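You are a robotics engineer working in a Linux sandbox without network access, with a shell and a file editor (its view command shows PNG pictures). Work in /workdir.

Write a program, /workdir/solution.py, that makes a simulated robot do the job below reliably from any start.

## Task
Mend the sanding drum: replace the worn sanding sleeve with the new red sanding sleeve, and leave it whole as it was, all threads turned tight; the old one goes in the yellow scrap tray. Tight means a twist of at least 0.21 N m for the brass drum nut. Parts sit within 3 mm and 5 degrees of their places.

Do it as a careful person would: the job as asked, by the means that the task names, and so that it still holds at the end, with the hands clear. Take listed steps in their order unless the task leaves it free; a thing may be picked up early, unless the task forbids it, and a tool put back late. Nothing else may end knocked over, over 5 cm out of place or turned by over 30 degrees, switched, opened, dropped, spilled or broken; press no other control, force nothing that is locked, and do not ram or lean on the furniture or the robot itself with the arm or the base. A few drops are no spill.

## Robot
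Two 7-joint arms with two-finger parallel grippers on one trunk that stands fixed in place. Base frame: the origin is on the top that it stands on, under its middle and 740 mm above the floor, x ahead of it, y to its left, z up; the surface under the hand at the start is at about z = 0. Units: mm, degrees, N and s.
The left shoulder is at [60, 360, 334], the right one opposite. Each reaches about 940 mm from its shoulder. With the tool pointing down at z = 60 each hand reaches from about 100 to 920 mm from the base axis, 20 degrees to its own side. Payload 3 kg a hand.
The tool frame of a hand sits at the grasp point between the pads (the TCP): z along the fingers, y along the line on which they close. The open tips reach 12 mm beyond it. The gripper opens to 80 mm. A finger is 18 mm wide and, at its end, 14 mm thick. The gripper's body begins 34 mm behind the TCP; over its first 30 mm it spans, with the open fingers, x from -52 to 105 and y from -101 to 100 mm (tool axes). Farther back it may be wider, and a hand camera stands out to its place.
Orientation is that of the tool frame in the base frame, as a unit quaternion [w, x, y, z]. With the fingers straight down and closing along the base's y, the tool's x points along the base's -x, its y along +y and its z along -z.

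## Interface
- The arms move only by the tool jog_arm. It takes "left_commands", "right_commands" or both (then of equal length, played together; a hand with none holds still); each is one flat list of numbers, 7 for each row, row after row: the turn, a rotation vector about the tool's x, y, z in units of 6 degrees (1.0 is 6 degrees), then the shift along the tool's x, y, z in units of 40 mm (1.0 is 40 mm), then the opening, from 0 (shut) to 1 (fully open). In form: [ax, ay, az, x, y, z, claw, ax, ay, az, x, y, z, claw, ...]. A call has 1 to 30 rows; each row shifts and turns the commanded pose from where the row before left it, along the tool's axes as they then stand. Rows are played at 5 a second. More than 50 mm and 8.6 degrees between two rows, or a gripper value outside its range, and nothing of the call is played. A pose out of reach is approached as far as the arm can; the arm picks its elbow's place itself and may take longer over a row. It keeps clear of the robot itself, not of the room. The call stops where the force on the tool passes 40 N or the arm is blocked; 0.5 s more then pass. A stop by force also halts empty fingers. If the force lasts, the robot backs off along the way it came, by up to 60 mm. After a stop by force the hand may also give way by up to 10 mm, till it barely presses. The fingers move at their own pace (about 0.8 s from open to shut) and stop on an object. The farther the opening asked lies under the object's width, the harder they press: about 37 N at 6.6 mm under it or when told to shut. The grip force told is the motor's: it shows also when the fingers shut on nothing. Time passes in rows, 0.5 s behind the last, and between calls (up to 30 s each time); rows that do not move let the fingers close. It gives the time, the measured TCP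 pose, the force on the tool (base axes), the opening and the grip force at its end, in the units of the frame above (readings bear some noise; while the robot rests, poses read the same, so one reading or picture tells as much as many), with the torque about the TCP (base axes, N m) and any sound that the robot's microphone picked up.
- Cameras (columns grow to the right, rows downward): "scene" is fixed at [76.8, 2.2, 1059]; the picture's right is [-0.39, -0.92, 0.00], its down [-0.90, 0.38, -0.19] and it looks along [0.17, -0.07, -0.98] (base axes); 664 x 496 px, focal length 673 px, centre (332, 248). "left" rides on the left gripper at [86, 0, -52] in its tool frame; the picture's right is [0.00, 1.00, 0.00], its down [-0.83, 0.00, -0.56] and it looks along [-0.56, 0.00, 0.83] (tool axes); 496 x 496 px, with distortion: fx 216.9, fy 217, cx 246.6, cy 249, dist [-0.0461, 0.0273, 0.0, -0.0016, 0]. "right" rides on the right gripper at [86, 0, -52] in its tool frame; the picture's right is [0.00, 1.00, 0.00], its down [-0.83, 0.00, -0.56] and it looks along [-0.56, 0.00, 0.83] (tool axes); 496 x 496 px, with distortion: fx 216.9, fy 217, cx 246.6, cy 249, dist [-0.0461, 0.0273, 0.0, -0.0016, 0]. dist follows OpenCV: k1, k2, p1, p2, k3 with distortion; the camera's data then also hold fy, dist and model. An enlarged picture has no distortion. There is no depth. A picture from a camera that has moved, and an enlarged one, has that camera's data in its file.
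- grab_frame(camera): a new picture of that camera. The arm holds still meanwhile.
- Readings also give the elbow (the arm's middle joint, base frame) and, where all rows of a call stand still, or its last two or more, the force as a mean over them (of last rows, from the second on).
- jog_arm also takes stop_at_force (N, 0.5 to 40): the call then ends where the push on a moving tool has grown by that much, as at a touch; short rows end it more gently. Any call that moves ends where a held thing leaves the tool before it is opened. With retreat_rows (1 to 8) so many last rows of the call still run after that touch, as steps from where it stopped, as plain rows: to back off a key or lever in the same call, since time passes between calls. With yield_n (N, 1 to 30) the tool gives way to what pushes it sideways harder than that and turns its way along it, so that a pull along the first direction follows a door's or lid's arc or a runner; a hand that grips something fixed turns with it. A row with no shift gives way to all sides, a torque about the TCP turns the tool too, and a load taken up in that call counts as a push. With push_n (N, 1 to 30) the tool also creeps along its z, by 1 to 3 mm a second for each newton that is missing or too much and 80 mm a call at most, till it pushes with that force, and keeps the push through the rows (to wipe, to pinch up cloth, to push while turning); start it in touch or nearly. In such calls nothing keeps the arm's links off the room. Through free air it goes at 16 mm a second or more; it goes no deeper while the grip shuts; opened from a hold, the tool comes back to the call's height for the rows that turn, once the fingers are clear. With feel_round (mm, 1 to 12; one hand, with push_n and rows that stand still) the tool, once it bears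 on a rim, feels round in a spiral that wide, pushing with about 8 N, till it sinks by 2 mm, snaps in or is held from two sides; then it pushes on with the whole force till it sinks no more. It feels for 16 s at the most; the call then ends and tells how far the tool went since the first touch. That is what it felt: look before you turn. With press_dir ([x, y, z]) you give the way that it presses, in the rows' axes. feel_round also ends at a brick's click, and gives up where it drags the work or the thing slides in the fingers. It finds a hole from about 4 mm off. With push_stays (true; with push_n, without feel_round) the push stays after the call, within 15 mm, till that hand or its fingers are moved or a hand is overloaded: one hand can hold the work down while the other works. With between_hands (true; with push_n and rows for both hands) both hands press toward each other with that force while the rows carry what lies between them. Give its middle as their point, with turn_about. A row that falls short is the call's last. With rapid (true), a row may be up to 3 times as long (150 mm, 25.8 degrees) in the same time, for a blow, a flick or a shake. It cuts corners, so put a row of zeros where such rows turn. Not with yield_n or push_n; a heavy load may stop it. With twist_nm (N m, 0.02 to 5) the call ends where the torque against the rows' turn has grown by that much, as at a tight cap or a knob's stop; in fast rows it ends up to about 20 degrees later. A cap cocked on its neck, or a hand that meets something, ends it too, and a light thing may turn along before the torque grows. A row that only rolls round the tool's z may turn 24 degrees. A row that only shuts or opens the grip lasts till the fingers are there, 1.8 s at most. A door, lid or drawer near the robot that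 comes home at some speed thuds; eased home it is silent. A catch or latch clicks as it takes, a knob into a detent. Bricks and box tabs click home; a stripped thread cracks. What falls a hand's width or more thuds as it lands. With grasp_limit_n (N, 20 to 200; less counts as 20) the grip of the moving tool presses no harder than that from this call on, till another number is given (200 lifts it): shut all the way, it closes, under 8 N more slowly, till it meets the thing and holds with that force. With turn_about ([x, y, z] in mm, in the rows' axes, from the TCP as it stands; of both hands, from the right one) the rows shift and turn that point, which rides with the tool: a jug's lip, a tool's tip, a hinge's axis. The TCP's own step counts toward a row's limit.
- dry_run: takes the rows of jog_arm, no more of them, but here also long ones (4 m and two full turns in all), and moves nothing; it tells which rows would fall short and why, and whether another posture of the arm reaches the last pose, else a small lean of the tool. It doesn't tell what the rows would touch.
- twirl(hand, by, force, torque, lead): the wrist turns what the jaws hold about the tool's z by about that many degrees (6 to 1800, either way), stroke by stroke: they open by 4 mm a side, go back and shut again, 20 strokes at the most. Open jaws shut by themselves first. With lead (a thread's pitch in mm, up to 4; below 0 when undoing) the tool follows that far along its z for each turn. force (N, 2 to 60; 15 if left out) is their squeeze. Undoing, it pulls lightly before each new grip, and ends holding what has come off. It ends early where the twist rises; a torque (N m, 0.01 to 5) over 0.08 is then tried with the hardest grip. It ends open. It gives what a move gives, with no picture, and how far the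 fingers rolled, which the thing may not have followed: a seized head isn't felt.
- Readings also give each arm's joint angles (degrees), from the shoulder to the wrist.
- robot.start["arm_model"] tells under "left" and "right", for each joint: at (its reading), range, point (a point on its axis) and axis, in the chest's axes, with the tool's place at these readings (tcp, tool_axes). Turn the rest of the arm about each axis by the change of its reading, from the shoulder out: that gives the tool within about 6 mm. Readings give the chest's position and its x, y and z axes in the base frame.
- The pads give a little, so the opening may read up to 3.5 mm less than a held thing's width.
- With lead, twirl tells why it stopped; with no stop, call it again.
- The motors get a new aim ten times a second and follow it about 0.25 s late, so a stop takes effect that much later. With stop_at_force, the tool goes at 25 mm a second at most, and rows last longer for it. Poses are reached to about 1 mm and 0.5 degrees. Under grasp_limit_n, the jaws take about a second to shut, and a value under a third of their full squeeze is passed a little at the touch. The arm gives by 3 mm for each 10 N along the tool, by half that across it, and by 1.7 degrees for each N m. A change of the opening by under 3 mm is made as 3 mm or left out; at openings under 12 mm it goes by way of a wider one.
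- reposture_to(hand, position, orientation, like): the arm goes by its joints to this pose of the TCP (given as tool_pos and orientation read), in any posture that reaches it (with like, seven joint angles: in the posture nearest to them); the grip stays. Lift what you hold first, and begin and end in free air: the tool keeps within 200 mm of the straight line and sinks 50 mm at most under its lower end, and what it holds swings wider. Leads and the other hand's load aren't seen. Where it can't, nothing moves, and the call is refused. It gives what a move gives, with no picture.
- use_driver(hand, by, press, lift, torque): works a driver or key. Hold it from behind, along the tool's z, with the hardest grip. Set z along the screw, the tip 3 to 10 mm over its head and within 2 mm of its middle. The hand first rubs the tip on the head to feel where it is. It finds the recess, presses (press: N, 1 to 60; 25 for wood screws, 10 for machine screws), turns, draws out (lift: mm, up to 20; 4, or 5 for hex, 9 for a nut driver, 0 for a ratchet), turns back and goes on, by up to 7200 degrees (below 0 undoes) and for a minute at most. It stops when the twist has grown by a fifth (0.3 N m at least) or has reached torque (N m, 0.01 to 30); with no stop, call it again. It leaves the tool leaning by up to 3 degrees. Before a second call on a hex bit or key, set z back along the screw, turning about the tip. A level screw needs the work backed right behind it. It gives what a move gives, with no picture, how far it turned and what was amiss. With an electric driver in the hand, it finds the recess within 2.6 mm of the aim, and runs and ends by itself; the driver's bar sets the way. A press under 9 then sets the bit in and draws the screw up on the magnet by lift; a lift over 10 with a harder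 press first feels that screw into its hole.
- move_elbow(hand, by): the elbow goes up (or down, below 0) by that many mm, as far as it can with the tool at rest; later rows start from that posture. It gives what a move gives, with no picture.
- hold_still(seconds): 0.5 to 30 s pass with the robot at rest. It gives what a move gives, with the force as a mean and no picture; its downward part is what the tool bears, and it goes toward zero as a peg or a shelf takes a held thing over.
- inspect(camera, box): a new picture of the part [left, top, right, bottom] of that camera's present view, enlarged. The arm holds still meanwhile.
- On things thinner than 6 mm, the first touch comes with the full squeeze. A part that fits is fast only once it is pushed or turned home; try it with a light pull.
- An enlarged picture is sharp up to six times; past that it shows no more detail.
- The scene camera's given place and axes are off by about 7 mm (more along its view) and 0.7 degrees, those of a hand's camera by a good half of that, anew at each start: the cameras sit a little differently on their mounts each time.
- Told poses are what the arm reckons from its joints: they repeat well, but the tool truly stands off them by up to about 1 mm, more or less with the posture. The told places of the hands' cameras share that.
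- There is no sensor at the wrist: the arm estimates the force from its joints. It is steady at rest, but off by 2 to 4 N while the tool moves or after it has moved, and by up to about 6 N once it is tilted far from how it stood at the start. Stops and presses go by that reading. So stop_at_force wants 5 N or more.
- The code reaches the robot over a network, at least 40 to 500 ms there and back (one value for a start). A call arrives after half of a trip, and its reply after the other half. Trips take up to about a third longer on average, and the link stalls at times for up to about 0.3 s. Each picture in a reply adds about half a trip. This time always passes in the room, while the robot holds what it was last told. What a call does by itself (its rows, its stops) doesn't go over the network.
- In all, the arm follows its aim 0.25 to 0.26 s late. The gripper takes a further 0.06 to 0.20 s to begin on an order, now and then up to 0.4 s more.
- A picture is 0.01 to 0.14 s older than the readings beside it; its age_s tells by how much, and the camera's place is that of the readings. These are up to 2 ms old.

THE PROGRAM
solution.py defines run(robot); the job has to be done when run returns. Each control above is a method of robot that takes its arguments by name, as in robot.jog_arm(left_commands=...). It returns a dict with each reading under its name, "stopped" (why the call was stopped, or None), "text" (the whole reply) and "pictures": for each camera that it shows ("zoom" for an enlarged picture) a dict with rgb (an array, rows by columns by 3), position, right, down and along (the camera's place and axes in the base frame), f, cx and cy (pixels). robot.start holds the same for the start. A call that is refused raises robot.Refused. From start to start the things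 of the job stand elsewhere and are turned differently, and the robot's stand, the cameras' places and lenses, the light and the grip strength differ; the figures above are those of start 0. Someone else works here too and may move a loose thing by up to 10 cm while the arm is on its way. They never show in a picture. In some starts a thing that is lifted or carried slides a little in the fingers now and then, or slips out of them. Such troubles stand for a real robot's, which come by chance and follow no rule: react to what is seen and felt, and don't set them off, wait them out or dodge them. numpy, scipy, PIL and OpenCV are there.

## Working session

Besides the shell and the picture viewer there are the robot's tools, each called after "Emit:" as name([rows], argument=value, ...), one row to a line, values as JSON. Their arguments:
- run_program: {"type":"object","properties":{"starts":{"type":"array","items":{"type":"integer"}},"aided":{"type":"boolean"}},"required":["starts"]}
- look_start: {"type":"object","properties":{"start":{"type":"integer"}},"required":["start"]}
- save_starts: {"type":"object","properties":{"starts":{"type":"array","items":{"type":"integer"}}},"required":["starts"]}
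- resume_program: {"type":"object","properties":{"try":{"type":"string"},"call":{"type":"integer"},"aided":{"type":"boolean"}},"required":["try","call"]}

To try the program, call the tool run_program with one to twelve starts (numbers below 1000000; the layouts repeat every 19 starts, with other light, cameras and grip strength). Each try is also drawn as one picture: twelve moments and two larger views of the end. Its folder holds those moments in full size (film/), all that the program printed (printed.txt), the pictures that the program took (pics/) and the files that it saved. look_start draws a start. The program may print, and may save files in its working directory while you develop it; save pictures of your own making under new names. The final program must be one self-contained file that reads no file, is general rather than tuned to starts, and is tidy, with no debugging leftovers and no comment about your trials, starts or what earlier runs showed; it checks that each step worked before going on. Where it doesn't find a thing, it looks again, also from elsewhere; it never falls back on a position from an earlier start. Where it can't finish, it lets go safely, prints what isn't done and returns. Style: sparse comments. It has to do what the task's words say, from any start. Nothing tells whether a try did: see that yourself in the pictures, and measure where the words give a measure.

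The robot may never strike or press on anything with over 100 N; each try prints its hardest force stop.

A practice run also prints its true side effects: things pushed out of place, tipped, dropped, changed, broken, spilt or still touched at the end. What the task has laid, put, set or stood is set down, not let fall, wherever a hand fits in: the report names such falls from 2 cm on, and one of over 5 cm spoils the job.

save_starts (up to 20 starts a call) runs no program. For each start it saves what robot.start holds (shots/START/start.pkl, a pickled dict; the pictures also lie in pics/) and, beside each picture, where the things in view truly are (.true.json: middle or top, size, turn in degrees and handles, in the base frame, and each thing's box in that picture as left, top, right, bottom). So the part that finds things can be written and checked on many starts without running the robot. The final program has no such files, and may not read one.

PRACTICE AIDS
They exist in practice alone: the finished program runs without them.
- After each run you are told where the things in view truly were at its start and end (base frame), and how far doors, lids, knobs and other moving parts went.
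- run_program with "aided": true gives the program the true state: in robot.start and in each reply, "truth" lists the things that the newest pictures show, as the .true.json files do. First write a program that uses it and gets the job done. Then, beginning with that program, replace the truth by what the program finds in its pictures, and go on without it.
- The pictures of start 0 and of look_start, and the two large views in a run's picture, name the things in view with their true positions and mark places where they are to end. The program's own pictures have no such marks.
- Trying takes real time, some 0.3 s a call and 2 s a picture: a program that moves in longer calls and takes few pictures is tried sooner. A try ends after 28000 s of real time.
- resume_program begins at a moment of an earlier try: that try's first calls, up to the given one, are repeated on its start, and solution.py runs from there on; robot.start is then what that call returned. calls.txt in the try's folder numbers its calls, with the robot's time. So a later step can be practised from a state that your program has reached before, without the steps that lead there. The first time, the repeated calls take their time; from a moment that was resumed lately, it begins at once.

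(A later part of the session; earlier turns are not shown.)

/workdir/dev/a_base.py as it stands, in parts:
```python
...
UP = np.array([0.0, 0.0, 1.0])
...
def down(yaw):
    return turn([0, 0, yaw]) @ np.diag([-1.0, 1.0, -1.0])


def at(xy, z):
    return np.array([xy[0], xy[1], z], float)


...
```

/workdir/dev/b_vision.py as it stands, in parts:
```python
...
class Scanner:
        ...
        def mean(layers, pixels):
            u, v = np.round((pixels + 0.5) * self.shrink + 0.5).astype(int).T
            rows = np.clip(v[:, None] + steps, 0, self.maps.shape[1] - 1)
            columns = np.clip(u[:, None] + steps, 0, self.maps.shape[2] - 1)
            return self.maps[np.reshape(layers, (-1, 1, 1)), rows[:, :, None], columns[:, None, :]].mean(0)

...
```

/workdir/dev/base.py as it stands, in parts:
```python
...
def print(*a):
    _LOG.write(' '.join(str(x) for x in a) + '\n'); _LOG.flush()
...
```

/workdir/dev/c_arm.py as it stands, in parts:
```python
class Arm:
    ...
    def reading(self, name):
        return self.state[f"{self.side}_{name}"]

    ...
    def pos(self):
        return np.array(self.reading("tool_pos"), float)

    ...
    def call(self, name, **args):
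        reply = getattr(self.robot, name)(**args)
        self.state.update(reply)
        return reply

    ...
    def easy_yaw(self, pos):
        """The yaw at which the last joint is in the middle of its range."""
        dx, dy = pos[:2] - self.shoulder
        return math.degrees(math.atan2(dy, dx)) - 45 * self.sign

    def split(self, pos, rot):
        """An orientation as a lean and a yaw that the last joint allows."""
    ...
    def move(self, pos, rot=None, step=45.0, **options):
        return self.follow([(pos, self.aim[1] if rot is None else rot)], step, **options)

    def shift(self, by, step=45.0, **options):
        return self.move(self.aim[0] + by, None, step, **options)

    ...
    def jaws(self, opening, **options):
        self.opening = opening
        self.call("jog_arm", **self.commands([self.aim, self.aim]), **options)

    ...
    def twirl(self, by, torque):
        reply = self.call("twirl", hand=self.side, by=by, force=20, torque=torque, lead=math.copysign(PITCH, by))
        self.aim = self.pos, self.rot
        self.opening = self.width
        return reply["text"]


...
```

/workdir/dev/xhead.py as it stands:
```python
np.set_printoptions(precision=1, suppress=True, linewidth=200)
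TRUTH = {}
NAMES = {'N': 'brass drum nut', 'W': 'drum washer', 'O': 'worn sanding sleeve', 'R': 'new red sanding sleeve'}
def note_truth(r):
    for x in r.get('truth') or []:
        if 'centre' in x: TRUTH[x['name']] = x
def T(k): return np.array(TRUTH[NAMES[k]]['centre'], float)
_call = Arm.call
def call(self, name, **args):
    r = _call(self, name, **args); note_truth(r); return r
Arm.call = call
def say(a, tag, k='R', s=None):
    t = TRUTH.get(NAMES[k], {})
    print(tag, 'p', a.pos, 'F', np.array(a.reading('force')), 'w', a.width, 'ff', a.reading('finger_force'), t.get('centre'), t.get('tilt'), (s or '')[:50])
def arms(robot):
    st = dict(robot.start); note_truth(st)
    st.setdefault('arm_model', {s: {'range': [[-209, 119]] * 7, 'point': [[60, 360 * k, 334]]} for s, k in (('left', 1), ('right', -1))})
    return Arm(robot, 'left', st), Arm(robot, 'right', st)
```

View /workdir/pics/ends.png

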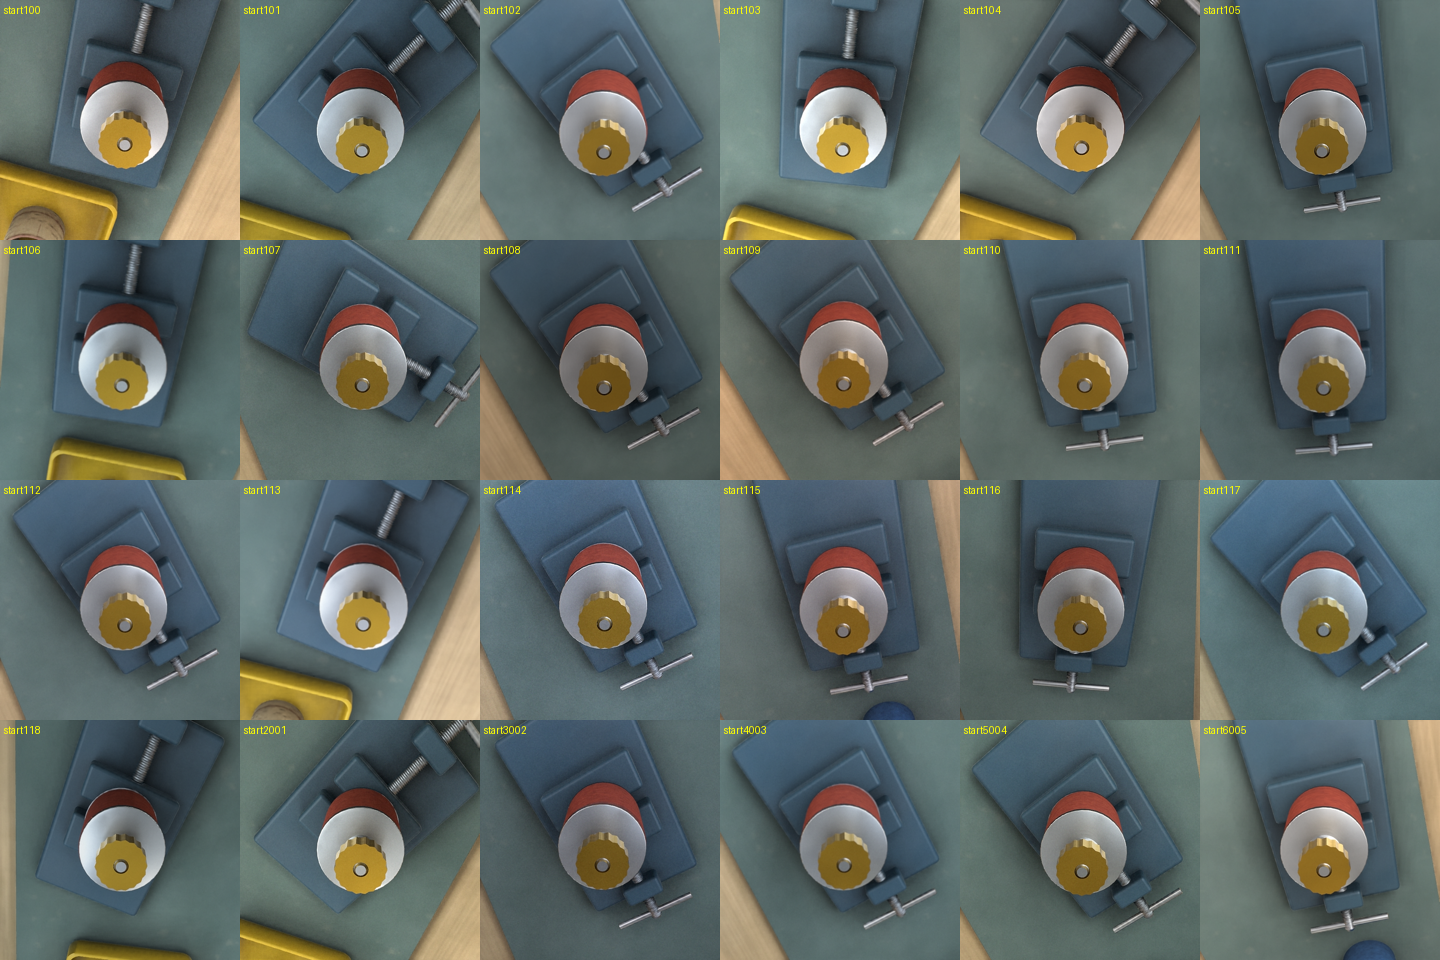

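```bash
cd /workdir; cat > dev/e17.py <<'EOF'
def run(robot):
    L, R = arms(robot)
    for arm in (L, R):
        arm.call('grab_frame', camera=arm.side)
    L.call('grab_frame', camera='scene')
    nut = T('N')
    a = L if nut[1] > -30 else R
    a.opening = 50
    yaw = a.easy_yaw(nut)
    a.move(at(nut, 330), down(yaw + 45))
    a.move(at(nut, 165), step=20)
    a.move(at(nut, 136.5), step=4, stop_at_force=8)
    def rel():
        a.call('grab_frame', camera=a.side)
        return TRUTH[NAMES['N']]['yaw'] - TRUTH['sanding drum']['yaw']
    before = rel()
    for torque in (0.25, 0.3):
        a.jaws(46); a.move(at(nut, 136.5), down(yaw + 45)); a.jaws(0, grasp_limit_n=200)
        m0 = a.reading('moment')[2]
        s = a.move(at(nut, 136.5), down(yaw - 44), swivel=1, twist_nm=torque)
        print('asked', torque, 'moment', m0, '->', a.reading('moment')[2], 'nut turned', (before - rel() + 180) % 360 - 180, 'w', a.width, (s or 'no stop')[:90])
    a.jaws(50); a.shift(60 * UP)
EOF
cat dev/a_base.py dev/b_vision.py dev/c_arm.py dev/xhead.py dev/e17.py > solution.py
```

```text
(no output)
```

Emit:
resume_program(try="030_start5004", call=468, aided=true)

```text
start 5004: the program ran to its end; ended at 956 s after 19 calls; force stops 0; side effects: none; picture: runs/031_start5004/film.png
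truly, at the start (base frame, mm): sanding drum middle [286.0, -111.0, 77.0], turned -74.0 degrees; drum washer middle [283.0, -100.0, 117.0], turned -74.0 degrees; brass drum nut middle [283.0, -100.0, 131.0], turned -74.0 degrees; worn sanding sleeve middle [283.0, -100.0, 85.0], turned -74.0 degrees; yellow scrap tray top [260.0, 155.0, 16.0], turned -90.0 degrees; sanding drum leaflet middle [538.0, -144.0, 133.0], turned -94.0 degrees; blue sanding sleeve middle [300.0, -320.0, 37.0], turned -90.0 degrees
truly, at the end (base frame, mm): sanding drum middle [286.0, -111.0, 77.0], turned -73.0 degrees; new red sanding sleeve middle [284.0, -100.0, 85.0], turned -100.0 degrees; drum washer middle [284.0, -100.0, 117.0], turned -53.0 degrees; brass drum nut middle [283.0, -100.0, 131.0], turned -151.0 degrees; worn sanding sleeve middle [261.0, 156.0, 41.0], turned -20.0 degrees; yellow scrap tray top [260.0, 155.0, 16.0], turned -90.0 degrees; sanding drum board middle [260.0, -70.0, 6.0], turned -90.0 degrees; blue sanding sleeve middle [300.0, -320.0, 37.0], turned -90.0 degrees; sanding drum leaflet middle [538.0, -144.0, 133.0], turned -94.0 degrees; yellow scrap tray middle [260.0, 155.0, 27.0], turned -90.0 degrees
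asked 0.25 moment -0.02 -> -0.07 nut turned 0.0 w 28.6 stopped in row 6 (right hand): the torque grew by the amount asked; the commanded pose is 
asked 0.3 moment -0.01 -> -0.05 nut turned 0.0 w 28.6 stopped in row 7 (right hand): the torque grew by the amount asked; the commanded pose is
```

Emit:
resume_program(try="030_start3002", call=265, aided=true)

```text
start 3002: the program ran to its end; ended at 778 s after 19 calls; force stops 1, the hardest at 43 N; side effects: none; picture: runs/032_start3002/film.png
truly, at the start (base frame, mm): sanding drum middle [319.0, -49.0, 77.0], turned -74.0 degrees; new red sanding sleeve middle [198.0, -227.0, 37.0], turned 91.0 degrees; drum washer middle [316.0, -39.0, 117.0], turned -74.0 degrees; brass drum nut middle [316.0, -39.0, 131.0], turned -74.0 degrees; worn sanding sleeve middle [316.0, -39.0, 85.0], turned -74.0 degrees; yellow scrap tray top [310.0, 205.0, 16.0], turned -90.0 degrees; blue sanding sleeve middle [350.0, -270.0, 37.0], turned -90.0 degrees; sanding drum leaflet middle [581.0, 60.0, 133.0], turned -83.0 degrees
truly, at the end (base frame, mm): sanding drum middle [319.0, -49.0, 77.0], turned -74.0 degrees; new red sanding sleeve middle [316.0, -38.0, 85.0], turned 95.0 degrees; drum washer middle [315.0, -39.0, 117.0], turned -100.0 degrees; brass drum nut middle [316.0, -39.0, 131.0], turned -115.0 degrees; worn sanding sleeve middle [311.0, 205.0, 41.0], turned -37.0 degrees; yellow scrap tray top [310.0, 205.0, 16.0], turned -90.0 degrees; sanding drum board middle [310.0, -20.0, 6.0], turned -90.0 degrees; sanding drum leaflet middle [581.0, 60.0, 133.0], turned -83.0 degrees; yellow scrap tray middle [310.0, 205.0, 27.0], turned -90.0 degrees
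asked 0.25 moment 0.08 -> -0.02 nut turned 0.0 w 28.7 stopped in row 3 (right hand): the torque grew by the amount asked; the commanded pose is 
asked 0.3 moment -0.1 -> -0.27 nut turned 0.0 w 28.7 stopped in row 4 (right hand): the torque grew by the amount asked; the commanded pose is
```

Emit:
resume_program(try="030_start2001", call=236, aided=true)

```text
start 2001: the program ran to its end; ended at 721 s after 19 calls; force stops 0; side effects: none; picture: runs/033_start2001/film.png
truly, at the start (base frame, mm): sanding drum middle [236.0, 44.0, 77.0], turned -114.0 degrees; new red sanding sleeve middle [236.0, -129.0, 37.0], turned 110.0 degrees; drum washer middle [241.0, 54.0, 117.0], turned -114.0 degrees; brass drum nut middle [241.0, 54.0, 131.0], turned -114.0 degrees; worn sanding sleeve middle [241.0, 54.0, 85.0], turned -114.0 degrees; yellow scrap tray top [260.0, 255.0, 16.0], turned -90.0 degrees; sanding drum leaflet middle [533.0, 109.0, 133.0], turned -85.0 degrees; yellow scrap tray middle [260.0, 255.0, 27.0], turned -90.0 degrees; blue sanding sleeve middle [300.0, -220.0, 37.0], turned -90.0 degrees
truly, at the end (base frame, mm): sanding drum middle [236.0, 44.0, 77.0], turned -114.0 degrees; new red sanding sleeve middle [241.0, 54.0, 85.0], turned 111.0 degrees; drum washer middle [241.0, 54.0, 117.0], turned -144.0 degrees; brass drum nut middle [241.0, 54.0, 131.0], turned 161.0 degrees; worn sanding sleeve middle [261.0, 257.0, 41.0], turned -73.0 degrees; sanding drum board middle [260.0, 30.0, 6.0], turned -90.0 degrees; yellow scrap tray middle [260.0, 255.0, 27.0], turned -90.0 degrees; sanding drum leaflet middle [533.0, 109.0, 133.0], turned -85.0 degrees; blue sanding sleeve middle [300.0, -220.0, 37.0],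 turned -90.0 degrees
asked 0.25 moment 0.06 -> -0.03 nut turned 0.0 w 28.8 stopped in row 6 (left hand): the torque grew by the amount asked; the commanded pose is n
asked 0.3 moment 0.09 -> -0.06 nut turned 0.0 w 28.8 stopped in row 7 (left hand): the torque grew by the amount asked; the commanded pose is n
```

```bash
cd /workdir; cp dev/final_029.py solution.py; cmp solution.py runs/030_start6005/solution.py && echo "restored: identical to the tested program"
```

```text
restored: identical to the tested program
```

```bash
cd /workdir; cmp solution.py dev/final_029.py && echo "solution intact"; python3 - <<'EOF'
s = open('/workdir/dev/e17.py').read()
s = s[:s.index("    for torque in")] + '''    a.jaws(0, grasp_limit_n=200)
    m0 = a.call('hold_still', seconds=1)[a.side + '_moment'][2]
    out = []
    for k in range(14):
        a.call('jog_arm', **{a.side + '_commands': [0, 0, 0.5 / 6, 0, 0, 0, 0]})
        m = a.call('hold_still', seconds=1)[a.side + '_moment'][2]
        out.append((round(abs(m - m0), 2), round((before - rel() + 180) % 360 - 180)))
        if out[-1][0] > 0.4: break
    print('held twist (N m), nut turned (deg):', out)
    a.aim = a.pos, a.rot
    a.jaws(50); a.shift(60 * UP)
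'''
open('/workdir/dev/e18.py', 'w').write(s)
EOF
cat dev/a_base.py dev/b_vision.py dev/c_arm.py dev/xhead.py dev/e18.py > solution.py
```

```text
solution intact
```

Emit:
resume_program(try="030_start2001", call=236, aided=true)

```text
start 2001: the program ran to its end; ended at 752 s after 53 calls; force stops 0; side effects: none; picture: runs/034_start2001/film.png
truly, at the start (base frame, mm): sanding drum middle [236.0, 44.0, 77.0], turned -114.0 degrees; new red sanding sleeve middle [236.0, -129.0, 37.0], turned 110.0 degrees; drum washer middle [241.0, 54.0, 117.0], turned -114.0 degrees; brass drum nut middle [241.0, 54.0, 131.0], turned -114.0 degrees; worn sanding sleeve middle [241.0, 54.0, 85.0], turned -114.0 degrees; yellow scrap tray top [260.0, 255.0, 16.0], turned -90.0 degrees; sanding drum leaflet middle [533.0, 109.0, 133.0], turned -85.0 degrees; yellow scrap tray middle [260.0, 255.0, 27.0], turned -90.0 degrees; blue sanding sleeve middle [300.0, -220.0, 37.0], turned -90.0 degrees
truly, at the end (base frame, mm): sanding drum middle [236.0, 44.0, 77.0], turned -114.0 degrees; new red sanding sleeve middle [241.0, 54.0, 85.0], turned 111.0 degrees; drum washer middle [241.0, 53.0, 117.0], turned -144.0 degrees; brass drum nut middle [241.0, 54.0, 131.0], turned 161.0 degrees; worn sanding sleeve middle [261.0, 256.0, 41.0], turned -73.0 degrees; sanding drum board middle [260.0, 30.0, 6.0], turned -90.0 degrees; yellow scrap tray middle [260.0, 255.0, 27.0], turned -90.0 degrees; sanding drum leaflet middle [533.0, 109.0, 133.0], turned -85.0 degrees; blue sanding sleeve middle [300.0, -220.0, 37.0], turned -90.0 degrees
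held twist (N m), nut turned (deg): [(0.05, 0), (0.13, -1), (0.09, -1), (0.01, -1), (0.15, -1), (0.23, -1), (0.16, -1), (0.32, -1), (0.26, -1), (0.25, -1), (0.35, 0), (0.3, 0), (0.29, 0), (0.47, 0)]
```

Emit:
resume_program(try="030_start3002", call=265, aided=true)

```text
start 3002: the program ran to its end; ended at 814 s after 53 calls; force stops 0; side effects: none; picture: runs/035_start3002/film.png
truly, at the start (base frame, mm): sanding drum middle [319.0, -49.0, 77.0], turned -74.0 degrees; new red sanding sleeve middle [198.0, -227.0, 37.0], turned 91.0 degrees; drum washer middle [316.0, -39.0, 117.0], turned -74.0 degrees; brass drum nut middle [316.0, -39.0, 131.0], turned -74.0 degrees; worn sanding sleeve middle [316.0, -39.0, 85.0], turned -74.0 degrees; yellow scrap tray top [310.0, 205.0, 16.0], turned -90.0 degrees; blue sanding sleeve middle [350.0, -270.0, 37.0], turned -90.0 degrees; sanding drum leaflet middle [581.0, 60.0, 133.0], turned -83.0 degrees
truly, at the end (base frame, mm): sanding drum middle [319.0, -48.0, 77.0], turned -74.0 degrees; new red sanding sleeve middle [316.0, -37.0, 85.0], turned 95.0 degrees; drum washer middle [316.0, -38.0, 117.0], turned -100.0 degrees; brass drum nut middle [316.0, -38.0, 131.0], turned -118.0 degrees; worn sanding sleeve middle [311.0, 205.0, 41.0], turned -37.0 degrees; yellow scrap tray top [310.0, 205.0, 16.0], turned -90.0 degrees; sanding drum board middle [310.0, -20.0, 6.0], turned -90.0 degrees; sanding drum leaflet middle [581.0, 60.0, 133.0], turned -83.0 degrees; yellow scrap tray middle [310.0, 205.0, 27.0], turned -90.0 degrees
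held twist (N m), nut turned (deg): [(0.06, 0), (0.21, 0), (0.14, 0), (0.21, 0), (0.15, 0), (0.27, 0), (0.26, 1), (0.25, 1), (0.22, 1), (0.37, 2), (0.28, 2), (0.4, 2), (0.28, 3), (0.41, 3)]
```

Emit:
resume_program(try="030_start5004", call=468, aided=true)

```text
start 5004: the program ran to its end; ended at 991 s after 47 calls; force stops 0; side effects: none; picture: runs/036_start5004/film.png
truly, at the start (base frame, mm): sanding drum middle [286.0, -111.0, 77.0], turned -74.0 degrees; drum washer middle [283.0, -100.0, 117.0], turned -74.0 degrees; brass drum nut middle [283.0, -100.0, 131.0], turned -74.0 degrees; worn sanding sleeve middle [283.0, -100.0, 85.0], turned -74.0 degrees; yellow scrap tray top [260.0, 155.0, 16.0], turned -90.0 degrees; sanding drum leaflet middle [538.0, -144.0, 133.0], turned -94.0 degrees; blue sanding sleeve middle [300.0, -320.0, 37.0], turned -90.0 degrees
truly, at the end (base frame, mm): sanding drum middle [286.0, -111.0, 77.0], turned -73.0 degrees; new red sanding sleeve middle [284.0, -100.0, 85.0], turned -101.0 degrees; drum washer middle [284.0, -100.0, 117.0], turned -53.0 degrees; brass drum nut middle [283.0, -100.0, 131.0], turned -151.0 degrees; worn sanding sleeve middle [261.0, 156.0, 41.0], turned -20.0 degrees; yellow scrap tray top [260.0, 155.0, 16.0], turned -90.0 degrees; sanding drum board middle [260.0, -70.0, 6.0], turned -90.0 degrees; blue sanding sleeve middle [300.0, -320.0, 37.0], turned -90.0 degrees; sanding drum leaflet middle [538.0, -144.0, 133.0], turned -94.0 degrees; yellow scrap tray middle [260.0, 155.0, 27.0], turned -90.0 degrees
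held twist (N m), nut turned (deg): [(0.11, 0), (0.1, -1), (0.05, -1), (0.17, -1), (0.05, -1), (0.28, -1), (0.23, -1), (0.22, -1), (0.3, -1), (0.3, -1), (0.34, 0), (0.45, 0)]
```

```bash
cd /workdir; cp dev/final_029.py solution.py; cmp solution.py runs/030_start6005/solution.py && echo "restored: identical to the tested program"; grep -nE "truth|open\(|pickle" solution.py
```

```text
restored: identical to the tested program
```

```bash
cd /workdir; python3 - <<'EOF'
s = open('/workdir/dev/e17.py').read()
s = s[:s.index("    for torque in")] + '''    a.jaws(0, grasp_limit_n=200)
    m0 = np.mean([a.call('hold_still', seconds=1)[a.side + '_moment'][2] for _ in range(4)])
    y0, d0 = a.split(a.pos, a.rot)[1], TRUTH['sanding drum']['yaw']
    print('m0', m0, 'ff', a.squeeze, 'before', before)
    for k in range(26):
        r = a.call('jog_arm', **{a.side + '_commands': [0, 0, 1.5 / 6, 0, 0, 0, 0]})
        snd = [l for l in r['text'].split('\\n') if 'sound' in l or 'crack' in l or 'heard' in l]
        m = a.call('hold_still', seconds=1)[a.side + '_moment'][2]
        print(k, 'hand %.1f' % (y0 - a.split(a.pos, a.rot)[1]), 'M %.2f' % (m0 - m), 'nut', (before - rel() + 180) % 360 - 180, 'vice', d0 - TRUTH['sanding drum']['yaw'], *snd)
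        if snd or abs(d0 - TRUTH['sanding drum']['yaw']) > 6: break
    a.aim = a.pos, a.rot
    a.jaws(50); a.shift(60 * UP)
'''
open('/workdir/dev/e19.py', 'w').write(s)
EOF
cat dev/a_base.py dev/b_vision.py dev/c_arm.py dev/xhead.py dev/e19.py > solution.py; grep -h "further" runs/*/printed.txt | paste -sd' ' | cut -c1-900; tail -32 runs/030_start3002/calls.txt | paste -sd';'
```

```text
further 6.0 deg ff 42.2 further 6.0 deg ff 33.6 further 3.0 deg ff 38.4 further 3.0 deg ff 37.7 further 3.0 deg ff 38.5
234 648.7 s twirl;235 702.6 s twirl;236 715.8 s twirl;237 716.0 s inspect;238 717.2 s jog_arm;239 719.4 s jog_arm;240 720.7 s jog_arm;241 722.5 s jog_arm;242 723.6 s jog_arm;243 724.8 s jog_arm;244 726.6 s jog_arm;245 727.9 s jog_arm;246 729.1 s jog_arm;247 730.4 s jog_arm;248 730.6 s dry_run;249 733.0 s jog_arm;250 733.2 s inspect;251 733.7 s dry_run;252 736.0 s jog_arm;253 736.3 s inspect;254 736.8 s inspect;255 737.3 s dry_run;256 740.0 s jog_arm;257 742.7 s jog_arm;258 742.9 s dry_run;259 745.4 s jog_arm;260 747.7 s jog_arm;261 747.9 s inspect;262 748.7 s inspect;263 749.2 s dry_run;264 751.7 s jog_arm;265 754.1 s jog_arm
```

Emit:
resume_program(try="030_start3002", call=265, aided=true)

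```text
start 3002: the program ran to its end; ended at 857 s after 92 calls; force stops 0; side effects: none; picture: runs/037_start3002/film.png
truly, at the start (base frame, mm): sanding drum middle [319.0, -49.0, 77.0], turned -74.0 degrees; new red sanding sleeve middle [198.0, -227.0, 37.0], turned 91.0 degrees; drum washer middle [316.0, -39.0, 117.0], turned -74.0 degrees; brass drum nut middle [316.0, -39.0, 131.0], turned -74.0 degrees; worn sanding sleeve middle [316.0, -39.0, 85.0], turned -74.0 degrees; yellow scrap tray top [310.0, 205.0, 16.0], turned -90.0 degrees; blue sanding sleeve middle [350.0, -270.0, 37.0], turned -90.0 degrees; sanding drum leaflet middle [581.0, 60.0, 133.0], turned -83.0 degrees
truly, at the end (base frame, mm): sanding drum middle [320.0, -48.0, 77.0], turned -74.0 degrees; new red sanding sleeve middle [317.0, -37.0, 85.0], turned 94.0 degrees; drum washer middle [316.0, -38.0, 117.0], turned -100.0 degrees; brass drum nut middle [317.0, -38.0, 131.0], turned -120.0 degrees; worn sanding sleeve middle [311.0, 205.0, 41.0], turned -37.0 degrees; yellow scrap tray top [310.0, 205.0, 16.0], turned -90.0 degrees; sanding drum board middle [310.0, -20.0, 6.0], turned -90.0 degrees; sanding drum leaflet middle [581.0, 60.0, 133.0], turned -83.0 degrees; yellow scrap tray middle [310.0, 205.0, 27.0], turned -90.0 degrees
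m0 0.155 ff 43.3 before -41.0
0 hand 1.0 M -0.24 nut 0.0 vice 0.0
1 hand 2.3 M -0.27 nut 0.0 vice 0.0
2 hand 3.7 M -0.36 nut 1.0 vice 0.0
3 hand 5.3 M -0.39 nut 1.0 vice 0.0
4 hand 6.7 M -0.31 nut 2.0 vice 0.0
5 hand 8.2 M -0.31 nut 3.0 vice 0.0
6 hand 9.9 M -0.45 nut 3.0 vice 0.0
7 hand 11.5 M -0.30 nut 3.0 vice 0.0
8 hand 12.6 M -0.24 nut 4.0 vice 0.0
9 hand 14.3 M -0.25 nut 4.0 vice 0.0
10 hand 16.0 M -0.19 nut 4.0 vice 0.0
11 hand 17.2 M -0.19 nut 4.0 vice 0.0
12 hand 18.9 M -0.18 nut 5.0 vice 0.0
13 hand 20.5 M -0.19 nut 5.0 vice 0.0
14 hand 21.9 M -0.25 nut 5.0 vice 0.0
15 hand 23.6 M -0.23 nut 5.0 vice 0.0
16 hand 25.0 M -0.13 nut 5.0 vice 0.0
17 hand 26.7 M -0.05 nut 5.0 vice 0.0
18 hand 28.1 M -0.04 nut 5.0 vice 0.0
19 hand 29.7 M 0.01 nut 5.0 vice 0.0
20 hand 31.3 M 0.11 nut 5.0 vice 0.0
21 hand 33.0 M 0.24 nut 5.0 vice 0.0
22 hand 34.4 M -0.02 nut 5.0 vice 0.0
23 hand 35.5 M -0.13 nut 5.0 vice 0.0
24 hand 36.7 M -0.25 nut 5.0 vice 0.0
25 hand 38.3 M -0.36 nut 5.0 vice 0.0
```

Emit:
resume_program(try="030_start2001", call=236, aided=true)

```text
start 2001: the program ran to its end; ended at 794 s after 92 calls; force stops 0; side effects: none; picture: runs/038_start2001/film.png
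truly, at the start (base frame, mm): sanding drum middle [236.0, 44.0, 77.0], turned -114.0 degrees; new red sanding sleeve middle [236.0, -129.0, 37.0], turned 110.0 degrees; drum washer middle [241.0, 54.0, 117.0], turned -114.0 degrees; brass drum nut middle [241.0, 54.0, 131.0], turned -114.0 degrees; worn sanding sleeve middle [241.0, 54.0, 85.0], turned -114.0 degrees; yellow scrap tray top [260.0, 255.0, 16.0], turned -90.0 degrees; sanding drum leaflet middle [533.0, 109.0, 133.0], turned -85.0 degrees; yellow scrap tray middle [260.0, 255.0, 27.0], turned -90.0 degrees; blue sanding sleeve middle [300.0, -220.0, 37.0], turned -90.0 degrees
truly, at the end (base frame, mm): sanding drum middle [236.0, 44.0, 77.0], turned -115.0 degrees; new red sanding sleeve middle [241.0, 54.0, 85.0], turned 111.0 degrees; drum washer middle [241.0, 53.0, 117.0], turned -144.0 degrees; brass drum nut middle [240.0, 54.0, 131.0], turned 158.0 degrees; worn sanding sleeve middle [261.0, 256.0, 41.0], turned -73.0 degrees; sanding drum board middle [260.0, 30.0, 6.0], turned -90.0 degrees; yellow scrap tray middle [260.0, 255.0, 27.0], turned -90.0 degrees; sanding drum leaflet middle [533.0, 109.0, 133.0], turned -85.0 degrees; blue sanding sleeve middle [300.0, -220.0, 37.0], turned -90.0 degrees
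m0 0.115 ff 37.3 before 275.0
0 hand 1.7 M -0.04 nut -1.0 vice 0.0
1 hand 2.9 M 0.01 nut -1.0 vice 0.0
2 hand 4.4 M -0.23 nut -1.0 vice 0.0
3 hand 5.6 M -0.17 nut 0.0 vice 0.0
4 hand 7.0 M -0.28 nut 0.0 vice 0.0
5 hand 8.5 M -0.33 nut 1.0 vice 0.0
6 hand 10.0 M -0.40 nut 1.0 vice 0.0
7 hand 11.7 M -0.17 nut 2.0 vice 0.0
8 hand 12.8 M -0.35 nut 2.0 vice 0.0
9 hand 14.4 M -0.40 nut 2.0 vice 0.0
10 hand 16.0 M -0.36 nut 2.0 vice 0.0
11 hand 17.8 M -0.29 nut 3.0 vice 0.0
12 hand 19.2 M -0.20 nut 3.0 vice 0.0
13 hand 20.7 M -0.06 nut 3.0 vice 0.0
14 hand 22.0 M -0.07 nut 3.0 vice 0.0
15 hand 23.8 M 0.04 nut 3.0 vice 0.0
16 hand 25.1 M 0.01 nut 3.0 vice 0.0
17 hand 27.1 M 0.03 nut 3.0 vice 0.0
18 hand 28.5 M 0.10 nut 3.0 vice 0.0
19 hand 30.3 M 0.07 nut 3.0 vice 0.0
20 hand 31.3 M 0.17 nut 3.0 vice 0.0
21 hand 33.1 M 0.26 nut 3.0 vice 0.0
22 hand 34.6 M 0.12 nut 3.0 vice 0.0
23 hand 36.3 M 0.01 nut 3.0 vice 0.0
24 hand 37.0 M -0.15 nut 3.0 vice 0.0
25 hand 38.5 M -0.18 nut 3.0 vice 0.0
```

```bash
cd /workdir; cp dev/final_029.py solution.py
```

```text
(no output)
```

```bash
cd /workdir; cmp solution.py dev/final_029.py && echo "solution intact"; python3 - <<'EOF'
s = open('/workdir/dev/e17.py').read()
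s = s[:s.index("    for torque in")] + '''    def moment(n=4):
        return np.mean([a.call('hold_still', seconds=1)[a.side + '_moment'][2] for _ in range(n)])
    def roll(deg, claw):
        a.call('jog_arm', **{a.side + '_commands': [0, 0, deg / 6, 0, 0, 0, claw]})
    air = []
    for k in range(6):
        roll(1, 50 / 80); air.append(moment(2))
    zero = np.mean(air)
    print('open jaws, same turning:', ' '.join('%.2f' % v for v in air), 'zero %.2f' % zero)
    a.aim = a.pos, a.rot
    a.move(at(nut, 136.5), down(yaw + 45))
    a.jaws(0, grasp_limit_n=200)
    out = ['%.2f:0' % (moment() - zero)]
    for k in range(14):
        roll(0.8, 0)
        out.append('%.2f:%d' % (moment() - zero, (before - rel() + 180) % 360 - 180))
    print('twist N m : nut turned deg ', ' '.join(out))
    a.aim = a.pos, a.rot
    a.jaws(50)
    print('open again %.2f' % (moment() - zero))
    a.shift(60 * UP)
'''
open('/workdir/dev/e20.py', 'w').write(s)
EOF
cat dev/a_base.py dev/b_vision.py dev/c_arm.py dev/xhead.py dev/e20.py > solution.py
```

```text
solution intact
```

Emit:
resume_program(try="030_start3002", call=265, aided=true)

```text
start 3002: the program ran to its end; ended at 926 s after 121 calls; force stops 0; side effects: none; picture: runs/039_start3002/film.png
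truly, at the start (base frame, mm): sanding drum middle [319.0, -49.0, 77.0], turned -74.0 degrees; new red sanding sleeve middle [198.0, -227.0, 37.0], turned 91.0 degrees; drum washer middle [316.0, -39.0, 117.0], turned -74.0 degrees; brass drum nut middle [316.0, -39.0, 131.0], turned -74.0 degrees; worn sanding sleeve middle [316.0, -39.0, 85.0], turned -74.0 degrees; yellow scrap tray top [310.0, 205.0, 16.0], turned -90.0 degrees; blue sanding sleeve middle [350.0, -270.0, 37.0], turned -90.0 degrees; sanding drum leaflet middle [581.0, 60.0, 133.0], turned -83.0 degrees
truly, at the end (base frame, mm): sanding drum middle [319.0, -49.0, 77.0], turned -75.0 degrees; new red sanding sleeve middle [316.0, -38.0, 85.0], turned 94.0 degrees; drum washer middle [315.0, -39.0, 117.0], turned -100.0 degrees; brass drum nut middle [316.0, -39.0, 131.0], turned -122.0 degrees; worn sanding sleeve middle [311.0, 205.0, 41.0], turned -37.0 degrees; yellow scrap tray top [310.0, 205.0, 16.0], turned -90.0 degrees; sanding drum board middle [310.0, -20.0, 6.0], turned -90.0 degrees; sanding drum leaflet middle [581.0, 60.0, 133.0], turned -83.0 degrees; yellow scrap tray middle [310.0, 205.0, 27.0], turned -90.0 degrees
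open jaws, same turning: 0.28 0.29 0.36 0.34 0.33 0.28 zero 0.31
twist N m : nut turned deg  -0.23:0 -0.11:0 -0.05:0 0.01:0 -0.01:1 0.01:1 -0.01:2 -0.01:2 -0.01:3 0.03:4 -0.00:4 0.04:5 0.07:5 0.06:5 0.09:6
open again -0.18
```

Emit:
resume_program(try="030_start2001", call=236, aided=true)

```text
start 2001: the program ran to its end; ended at 864 s after 121 calls; force stops 0; side effects: none; picture: runs/040_start2001/film.png
truly, at the start (base frame, mm): sanding drum middle [236.0, 44.0, 77.0], turned -114.0 degrees; new red sanding sleeve middle [236.0, -129.0, 37.0], turned 110.0 degrees; drum washer middle [241.0, 54.0, 117.0], turned -114.0 degrees; brass drum nut middle [241.0, 54.0, 131.0], turned -114.0 degrees; worn sanding sleeve middle [241.0, 54.0, 85.0], turned -114.0 degrees; yellow scrap tray top [260.0, 255.0, 16.0], turned -90.0 degrees; sanding drum leaflet middle [533.0, 109.0, 133.0], turned -85.0 degrees; yellow scrap tray middle [260.0, 255.0, 27.0], turned -90.0 degrees; blue sanding sleeve middle [300.0, -220.0, 37.0], turned -90.0 degrees
truly, at the end (base frame, mm): sanding drum middle [236.0, 44.0, 77.0], turned -115.0 degrees; new red sanding sleeve middle [241.0, 54.0, 85.0], turned 111.0 degrees; drum washer middle [242.0, 54.0, 117.0], turned -144.0 degrees; brass drum nut middle [241.0, 54.0, 131.0], turned 157.0 degrees; worn sanding sleeve middle [261.0, 257.0, 41.0], turned -73.0 degrees; sanding drum board middle [260.0, 30.0, 6.0], turned -90.0 degrees; yellow scrap tray middle [260.0, 255.0, 27.0], turned -90.0 degrees; sanding drum leaflet middle [533.0, 109.0, 133.0], turned -85.0 degrees; blue sanding sleeve middle [300.0, -220.0, 37.0], turned -90.0 degrees
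open jaws, same turning: 0.29 0.23 0.22 0.21 0.23 0.21 zero 0.23
twist N m : nut turned deg  -0.17:0 -0.20:-1 -0.09:-2 -0.04:-2 -0.00:-2 0.06:-1 0.16:-1 0.26:-1 0.16:0 0.16:0 0.15:1 0.30:2 0.25:2 0.14:2 0.18:3
open again -0.03
```

Emit:
resume_program(try="030_start5004", call=468, aided=true)

```text
start 5004: the program ran to its end; ended at 1126 s after 121 calls; force stops 0; side effects: none; picture: runs/041_start5004/film.png
truly, at the start (base frame, mm): sanding drum middle [286.0, -111.0, 77.0], turned -74.0 degrees; drum washer middle [283.0, -100.0, 117.0], turned -74.0 degrees; brass drum nut middle [283.0, -100.0, 131.0], turned -74.0 degrees; worn sanding sleeve middle [283.0, -100.0, 85.0], turned -74.0 degrees; yellow scrap tray top [260.0, 155.0, 16.0], turned -90.0 degrees; sanding drum leaflet middle [538.0, -144.0, 133.0], turned -94.0 degrees; blue sanding sleeve middle [300.0, -320.0, 37.0], turned -90.0 degrees
truly, at the end (base frame, mm): sanding drum middle [286.0, -111.0, 77.0], turned -74.0 degrees; new red sanding sleeve middle [283.0, -100.0, 85.0], turned -101.0 degrees; drum washer middle [284.0, -100.0, 117.0], turned -54.0 degrees; brass drum nut middle [283.0, -100.0, 131.0], turned -155.0 degrees; worn sanding sleeve middle [261.0, 156.0, 41.0], turned -20.0 degrees; yellow scrap tray top [260.0, 155.0, 16.0], turned -90.0 degrees; sanding drum board middle [260.0, -70.0, 6.0], turned -90.0 degrees; blue sanding sleeve middle [300.0, -320.0, 37.0], turned -90.0 degrees; sanding drum leaflet middle [538.0, -144.0, 133.0], turned -94.0 degrees; yellow scrap tray middle [260.0, 155.0, 27.0], turned -90.0 degrees
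open jaws, same turning: 0.06 0.01 0.08 0.05 0.04 0.11 zero 0.06
twist N m : nut turned deg  0.02:0 0.03:-1 0.02:-2 0.05:-2 0.10:-2 0.14:-1 0.22:-1 0.30:-1 0.24:0 0.22:-1 0.24:0 0.23:1 0.31:1 0.33:2 0.28:3
open again 0.09
```

```bash
cd /workdir; cp dev/final_029.py solution.py; cmp solution.py runs/030_start6005/solution.py && echo "restored: identical to the tested program"
```

```text
restored: identical to the tested program
```

```bash
cd /workdir; grep -n twirl runs/030_start{3002,2001,5004}/calls.txt | cut -d/ -f2- | paste -sd' '; cat > dev/e21.py <<'EOF'
def run(robot):
    L, R = arms(robot)
    a = L if L.pos[2] < R.pos[2] else R
    def rel():
        a.call('grab_frame', camera=a.side)
        return TRUTH[NAMES['N']]['yaw'] - TRUTH['sanding drum']['yaw']
    def moment(n=3):
        return np.mean([a.call('hold_still', seconds=1)[a.side + '_moment'][2] for _ in range(n)])
    def roll(deg):
        a.call('jog_arm', **{a.side + '_commands': [0, 0, deg / 6, 0, 0, 0, 0]})
    a.jaws(46); pos = a.pos
    a.move(pos, down(a.easy_yaw(pos) + 130))
    now = rel()
    goal = -41 if a is R else -85
    left = (now - goal) % 360
    print(a.side, 'now', now, 'degrees to where the program left it', left)
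    a.jaws(0, grasp_limit_n=200)
    out, hand = [], 0
    while hand < left + 30:
        step = 8 if left - hand > 36 else 1.5
        roll(step); hand += step
        m = moment()
        out.append('%d/%d:%.2f' % (hand - left, (goal - rel() + 180) % 360 - 180, m))
    print('hand/nut (deg past as-left):moment', ' '.join(out))
    a.aim = a.pos, a.rot
    a.jaws(50); a.shift(60 * UP)
EOF
cat dev/a_base.py dev/b_vision.py dev/c_arm.py dev/xhead.py dev/e21.py > solution.py
```

```text
030_start3002/calls.txt:58:58 156.5 s twirl 030_start3002/calls.txt:62:62 235.8 s twirl 030_start3002/calls.txt:66:66 286.0 s twirl 030_start3002/calls.txt:233:233 596.1 s twirl 030_start3002/calls.txt:234:234 648.7 s twirl 030_start3002/calls.txt:235:235 702.6 s twirl 030_start3002/calls.txt:236:236 715.8 s twirl 030_start2001/calls.txt:57:57 153.0 s twirl 030_start2001/calls.txt:61:61 230.3 s twirl 030_start2001/calls.txt:65:65 278.3 s twirl 030_start2001/calls.txt:204:204 536.8 s twirl 030_start2001/calls.txt:205:205 588.8 s twirl 030_start2001/calls.txt:206:206 642.0 s twirl 030_start2001/calls.txt:207:207 654.3 s twirl 030_start5004/calls.txt:58:58 171.1 s twirl 030_start5004/calls.txt:62:62 237.6 s twirl 030_start5004/calls.txt:66:66 325.6 s twirl 030_start5004/calls.txt:70:70 349.6 s twirl 030_start5004/calls.txt:436:436 753.5 s twirl 030_start5004/calls.txt:437:437 805.4 s twirl 030_start5004/calls.txt:438:438 857.8 s twirl 030_start5004/calls.txt:439:439 879.7 s twirl
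```

Emit:
resume_program(try="030_start3002", call=235, aided=true)

```text
start 3002: the program ran to its end; ended at 908 s after 156 calls; force stops 1, the hardest at 43 N; side effects: none; picture: runs/042_start3002/film.png
truly, at the start (base frame, mm): sanding drum middle [319.0, -49.0, 77.0], turned -74.0 degrees; new red sanding sleeve middle [198.0, -227.0, 37.0], turned 91.0 degrees; drum washer middle [316.0, -39.0, 117.0], turned -74.0 degrees; brass drum nut middle [316.0, -39.0, 131.0], turned -74.0 degrees; worn sanding sleeve middle [316.0, -39.0, 85.0], turned -74.0 degrees; yellow scrap tray top [310.0, 205.0, 16.0], turned -90.0 degrees; blue sanding sleeve middle [350.0, -270.0, 37.0], turned -90.0 degrees; sanding drum leaflet middle [581.0, 60.0, 133.0], turned -83.0 degrees
truly, at the end (base frame, mm): sanding drum middle [319.0, -49.0, 77.0], turned -75.0 degrees; new red sanding sleeve middle [316.0, -38.0, 85.0], turned 94.0 degrees; drum washer middle [315.0, -39.0, 117.0], turned -100.0 degrees; brass drum nut middle [316.0, -38.0, 131.0], turned -120.0 degrees; worn sanding sleeve middle [311.0, 205.0, 41.0], turned -37.0 degrees; yellow scrap tray top [310.0, 205.0, 16.0], turned -90.0 degrees; sanding drum board middle [310.0, -20.0, 6.0], turned -90.0 degrees; blue sanding sleeve middle [350.0, -270.0, 37.0], turned -90.0 degrees; sanding drum leaflet middle [581.0, 60.0, 133.0], turned -83.0 degrees; yellow scrap tray middle [310.0, 205.0, 27.0], turned -90.0 degrees
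right now -26.0 degrees to where the program left it 15.0
hand/nut (deg past as-left):moment -13/-14:0.05 -12/-12:0.07 -10/-12:0.05 -9/-12:-0.00 -7/-12:0.01 -6/-12:-0.00 -4/-13:-0.10 -3/-13:-0.01 -1/-12:0.08 0/-11:0.03 1/-10:0.02 3/-9:0.09 4/-7:0.11 6/-6:0.08 7/-5:0.14 9/-4:0.18 10/-2:0.16 12/-1:0.19 13/0:0.16 15/1:0.19 16/2:0.24 18/3:0.07 19/3:0.15 21/4:0.08 22/4:0.11 24/4:0.10 25/4:0.05 27/4:0.01 28/4:0.06 30/4:0.08
```

```bash
cd /workdir; python3 - <<'EOF'
s = open('/workdir/dev/e17.py').read()
s = s[:s.index("    for torque in")] + '''    print(TRUTH[NAMES['N']])
    pos = at(nut, 136.5)
    def moment(n=4):
        return np.mean([a.call('hold_still', seconds=0.5)[a.side + '_moment'][2] for _ in range(n)])
    def roll(deg, claw):
        a.call('jog_arm', **{a.side + '_commands': [0, 0, deg / 6, 0, 0, 0, claw]})
    steps = [6] * 6 + [3] * 22
    a.move(pos, down(yaw - 30)); a.jaws(0, grasp_limit_n=200)
    a.move(pos, down(yaw + 50), swivel=3); a.jaws(50)
    print('backed off to', (before - rel() + 180) % 360 - 180)
    air = []
    for d in steps:
        roll(d, 50 / 80); air.append(moment())
    a.aim = a.pos, a.rot
    a.move(pos, down(yaw + 50)); a.jaws(0, grasp_limit_n=200)
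    out = []
    for d, zero in zip(steps, air):
        roll(d, 0); m = moment()
        out.append('%d:%.2f' % ((before - rel() + 180) % 360 - 180, m - zero))
    print('air', ' '.join('%.2f' % v for v in air))
    print('nut deg past as-left : net twist ', ' '.join(out))
    a.aim = a.pos, a.rot
    a.jaws(50); a.shift(60 * UP)
'''
open('/workdir/dev/e22.py', 'w').write(s)
EOF
cat dev/a_base.py dev/b_vision.py dev/c_arm.py dev/xhead.py dev/e22.py > solution.py
```

```text
(no output)
```

Emit:
resume_program(try="030_start3002", call=265, aided=true)

```text
start 3002: the program ran to its end; ended at 1129 s after 324 calls; force stops 0; side effects: none; picture: runs/043_start3002/film.png
truly, at the start (base frame, mm): sanding drum middle [319.0, -49.0, 77.0], turned -74.0 degrees; new red sanding sleeve middle [198.0, -227.0, 37.0], turned 91.0 degrees; drum washer middle [316.0, -39.0, 117.0], turned -74.0 degrees; brass drum nut middle [316.0, -39.0, 131.0], turned -74.0 degrees; worn sanding sleeve middle [316.0, -39.0, 85.0], turned -74.0 degrees; yellow scrap tray top [310.0, 205.0, 16.0], turned -90.0 degrees; blue sanding sleeve middle [350.0, -270.0, 37.0], turned -90.0 degrees; sanding drum leaflet middle [581.0, 60.0, 133.0], turned -83.0 degrees
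truly, at the end (base frame, mm): sanding drum middle [320.0, -49.0, 77.0], turned -74.0 degrees; new red sanding sleeve middle [317.0, -38.0, 85.0], turned 95.0 degrees; drum washer middle [317.0, -39.0, 117.0], turned -100.0 degrees; brass drum nut middle [317.0, -39.0, 131.0], turned -118.0 degrees; worn sanding sleeve middle [311.0, 205.0, 41.0], turned -37.0 degrees; yellow scrap tray top [311.0, 205.0, 16.0], turned -90.0 degrees; sanding drum board middle [311.0, -20.0, 6.0], turned -90.0 degrees; blue sanding sleeve middle [350.0, -270.0, 37.0], turned -90.0 degrees; sanding drum leaflet middle [581.0, 60.0, 133.0], turned -83.0 degrees; yellow scrap tray middle [311.0, 205.0, 27.0], turned -90.0 degrees
{'name': 'brass drum nut', 'centre': [316.0, -39.0, 131.0], 'size': [30.0, 30.0, 17.0], 'yaw': -115.0, 'tilt': 0, 'foot_top_z': [123.0, 140.0]}
backed off to -66.0
air 0.02 -0.03 0.05 0.02 0.11 0.07 0.11 0.14 0.12 0.24 0.25 0.11 0.17 0.04 0.07 -0.07 -0.08 -0.03 -0.09 -0.04 -0.04 -0.07 -0.01 -0.18 -0.11 -0.03 -0.09 -0.18
nut deg past as-left : net twist  -60:0.11 -54:0.16 -48:0.03 -42:0.00 -36:0.04 -30:-0.01 -27:-0.03 -24:0.01 -21:0.01 -18:-0.11 -15:-0.16 -12:-0.00 -9:0.03 -7:0.14 -5:0.14 -2:0.35 0:0.42 2:0.34 2:0.29 3:0.36 3:0.22 3:0.20 3:-0.02 3:0.09 3:-0.07 2:-0.36 2:0.09 3:0.40
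```

Emit:
resume_program(try="030_start5004", call=468, aided=true)

```text
start 5004: the program ran to its end; ended at 1371 s after 324 calls; force stops 0; side effects: none; picture: runs/044_start5004/film.png
truly, at the start (base frame, mm): sanding drum middle [286.0, -111.0, 77.0], turned -74.0 degrees; drum washer middle [283.0, -100.0, 117.0], turned -74.0 degrees; brass drum nut middle [283.0, -100.0, 131.0], turned -74.0 degrees; worn sanding sleeve middle [283.0, -100.0, 85.0], turned -74.0 degrees; yellow scrap tray top [260.0, 155.0, 16.0], turned -90.0 degrees; sanding drum leaflet middle [538.0, -144.0, 133.0], turned -94.0 degrees; blue sanding sleeve middle [300.0, -320.0, 37.0], turned -90.0 degrees
truly, at the end (base frame, mm): sanding drum middle [285.0, -111.0, 77.0], turned -74.0 degrees; new red sanding sleeve middle [282.0, -100.0, 85.0], turned -101.0 degrees; drum washer middle [283.0, -100.0, 117.0], turned -54.0 degrees; brass drum nut middle [282.0, -101.0, 131.0], turned -155.0 degrees; worn sanding sleeve middle [260.0, 155.0, 41.0], turned -20.0 degrees; yellow scrap tray top [260.0, 155.0, 16.0], turned -90.0 degrees; sanding drum board middle [260.0, -70.0, 6.0], turned -90.0 degrees; blue sanding sleeve middle [300.0, -320.0, 37.0], turned -90.0 degrees; sanding drum leaflet middle [538.0, -144.0, 133.0], turned -94.0 degrees; yellow scrap tray middle [260.0, 155.0, 27.0], turned -90.0 degrees
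{'name': 'brass drum nut', 'centre': [283.0, -100.0, 131.0], 'size': [30.0, 30.0, 17.0], 'yaw': -151.0, 'tilt': 0, 'foot_top_z': [123.0, 140.0]}
backed off to -70.0
air 0.12 0.20 0.04 -0.01 0.07 0.01 -0.02 0.07 0.10 0.02 0.10 0.03 0.09 0.12 0.12 0.02 0.03 0.05 -0.04 0.06 0.06 0.06 -0.02 0.14 0.06 0.03 0.02 0.03
nut deg past as-left : net twist  -64:-0.07 -58:-0.14 -52:0.03 -46:0.04 -40:0.02 -34:0.04 -31:-0.04 -28:-0.08 -25:-0.04 -22:-0.01 -19:-0.05 -16:0.09 -13:0.03 -10:0.02 -7:0.05 -5:0.14 -3:0.07 -1:0.03 2:0.23 3:0.14 4:0.21 4:0.19 4:0.21 4:-0.00 4:0.03 4:0.01 4:-0.07 3:-0.21
```

```bash
cd /workdir; cp dev/final_029.py solution.py
```

```text
(no output)
```

```bash
cd /workdir; cat > dev/e23.py <<'EOF'
def run(robot):
    L, R = arms(robot)
    a = L if L.pos[2] < R.pos[2] else R
    if a.pos[2] > 200:
        L.call('grab_frame', camera='scene'); L.call('grab_frame', camera='left'); R.call('grab_frame', camera='right')
        nut = T('N')
        a = L if nut[1] > -30 else R
        a.opening = 50
        a.move(at(nut, 330), down(a.easy_yaw(nut)))
        a.move(at(nut, 165), step=20)
        a.move(at(nut, 136.5), step=4, stop_at_force=8)
    pos = at(a.pos, 136.5); yaw = a.easy_yaw(pos)
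    def rel():
        a.call('grab_frame', camera=a.side)
        return TRUTH[NAMES['N']]['yaw'] - TRUTH['sanding drum']['yaw']
    before = rel()
    gone = lambda: (before - rel() + 180) % 360 - 180
    print(a.side, 'rel', before)
    for torque in (0.21, 0.35, 0.6):
        text = a.twirl(120, torque)
        print('twirl', torque, 'nut', gone(), [l[:230] for l in text.split('\n') if l and not l.startswith(('left', 'right', 'chest', 'time', 'head'))])
    for k in range(4):
        a.jaws(46); a.move(pos, down(yaw + 20 + 7.5 * k)); a.jaws(0, grasp_limit_n=200)
        s = a.move(pos, down(yaw - 20 + 7.5 * k), swivel=3)
        print('stroke', k, 'nut', gone(), 'ff', a.squeeze, s)
    a.jaws(50); print('open', gone()); a.shift(60 * UP)
EOF
cat dev/a_base.py dev/b_vision.py dev/c_arm.py dev/xhead.py dev/e23.py > solution.py
```

```text
(no output)
```

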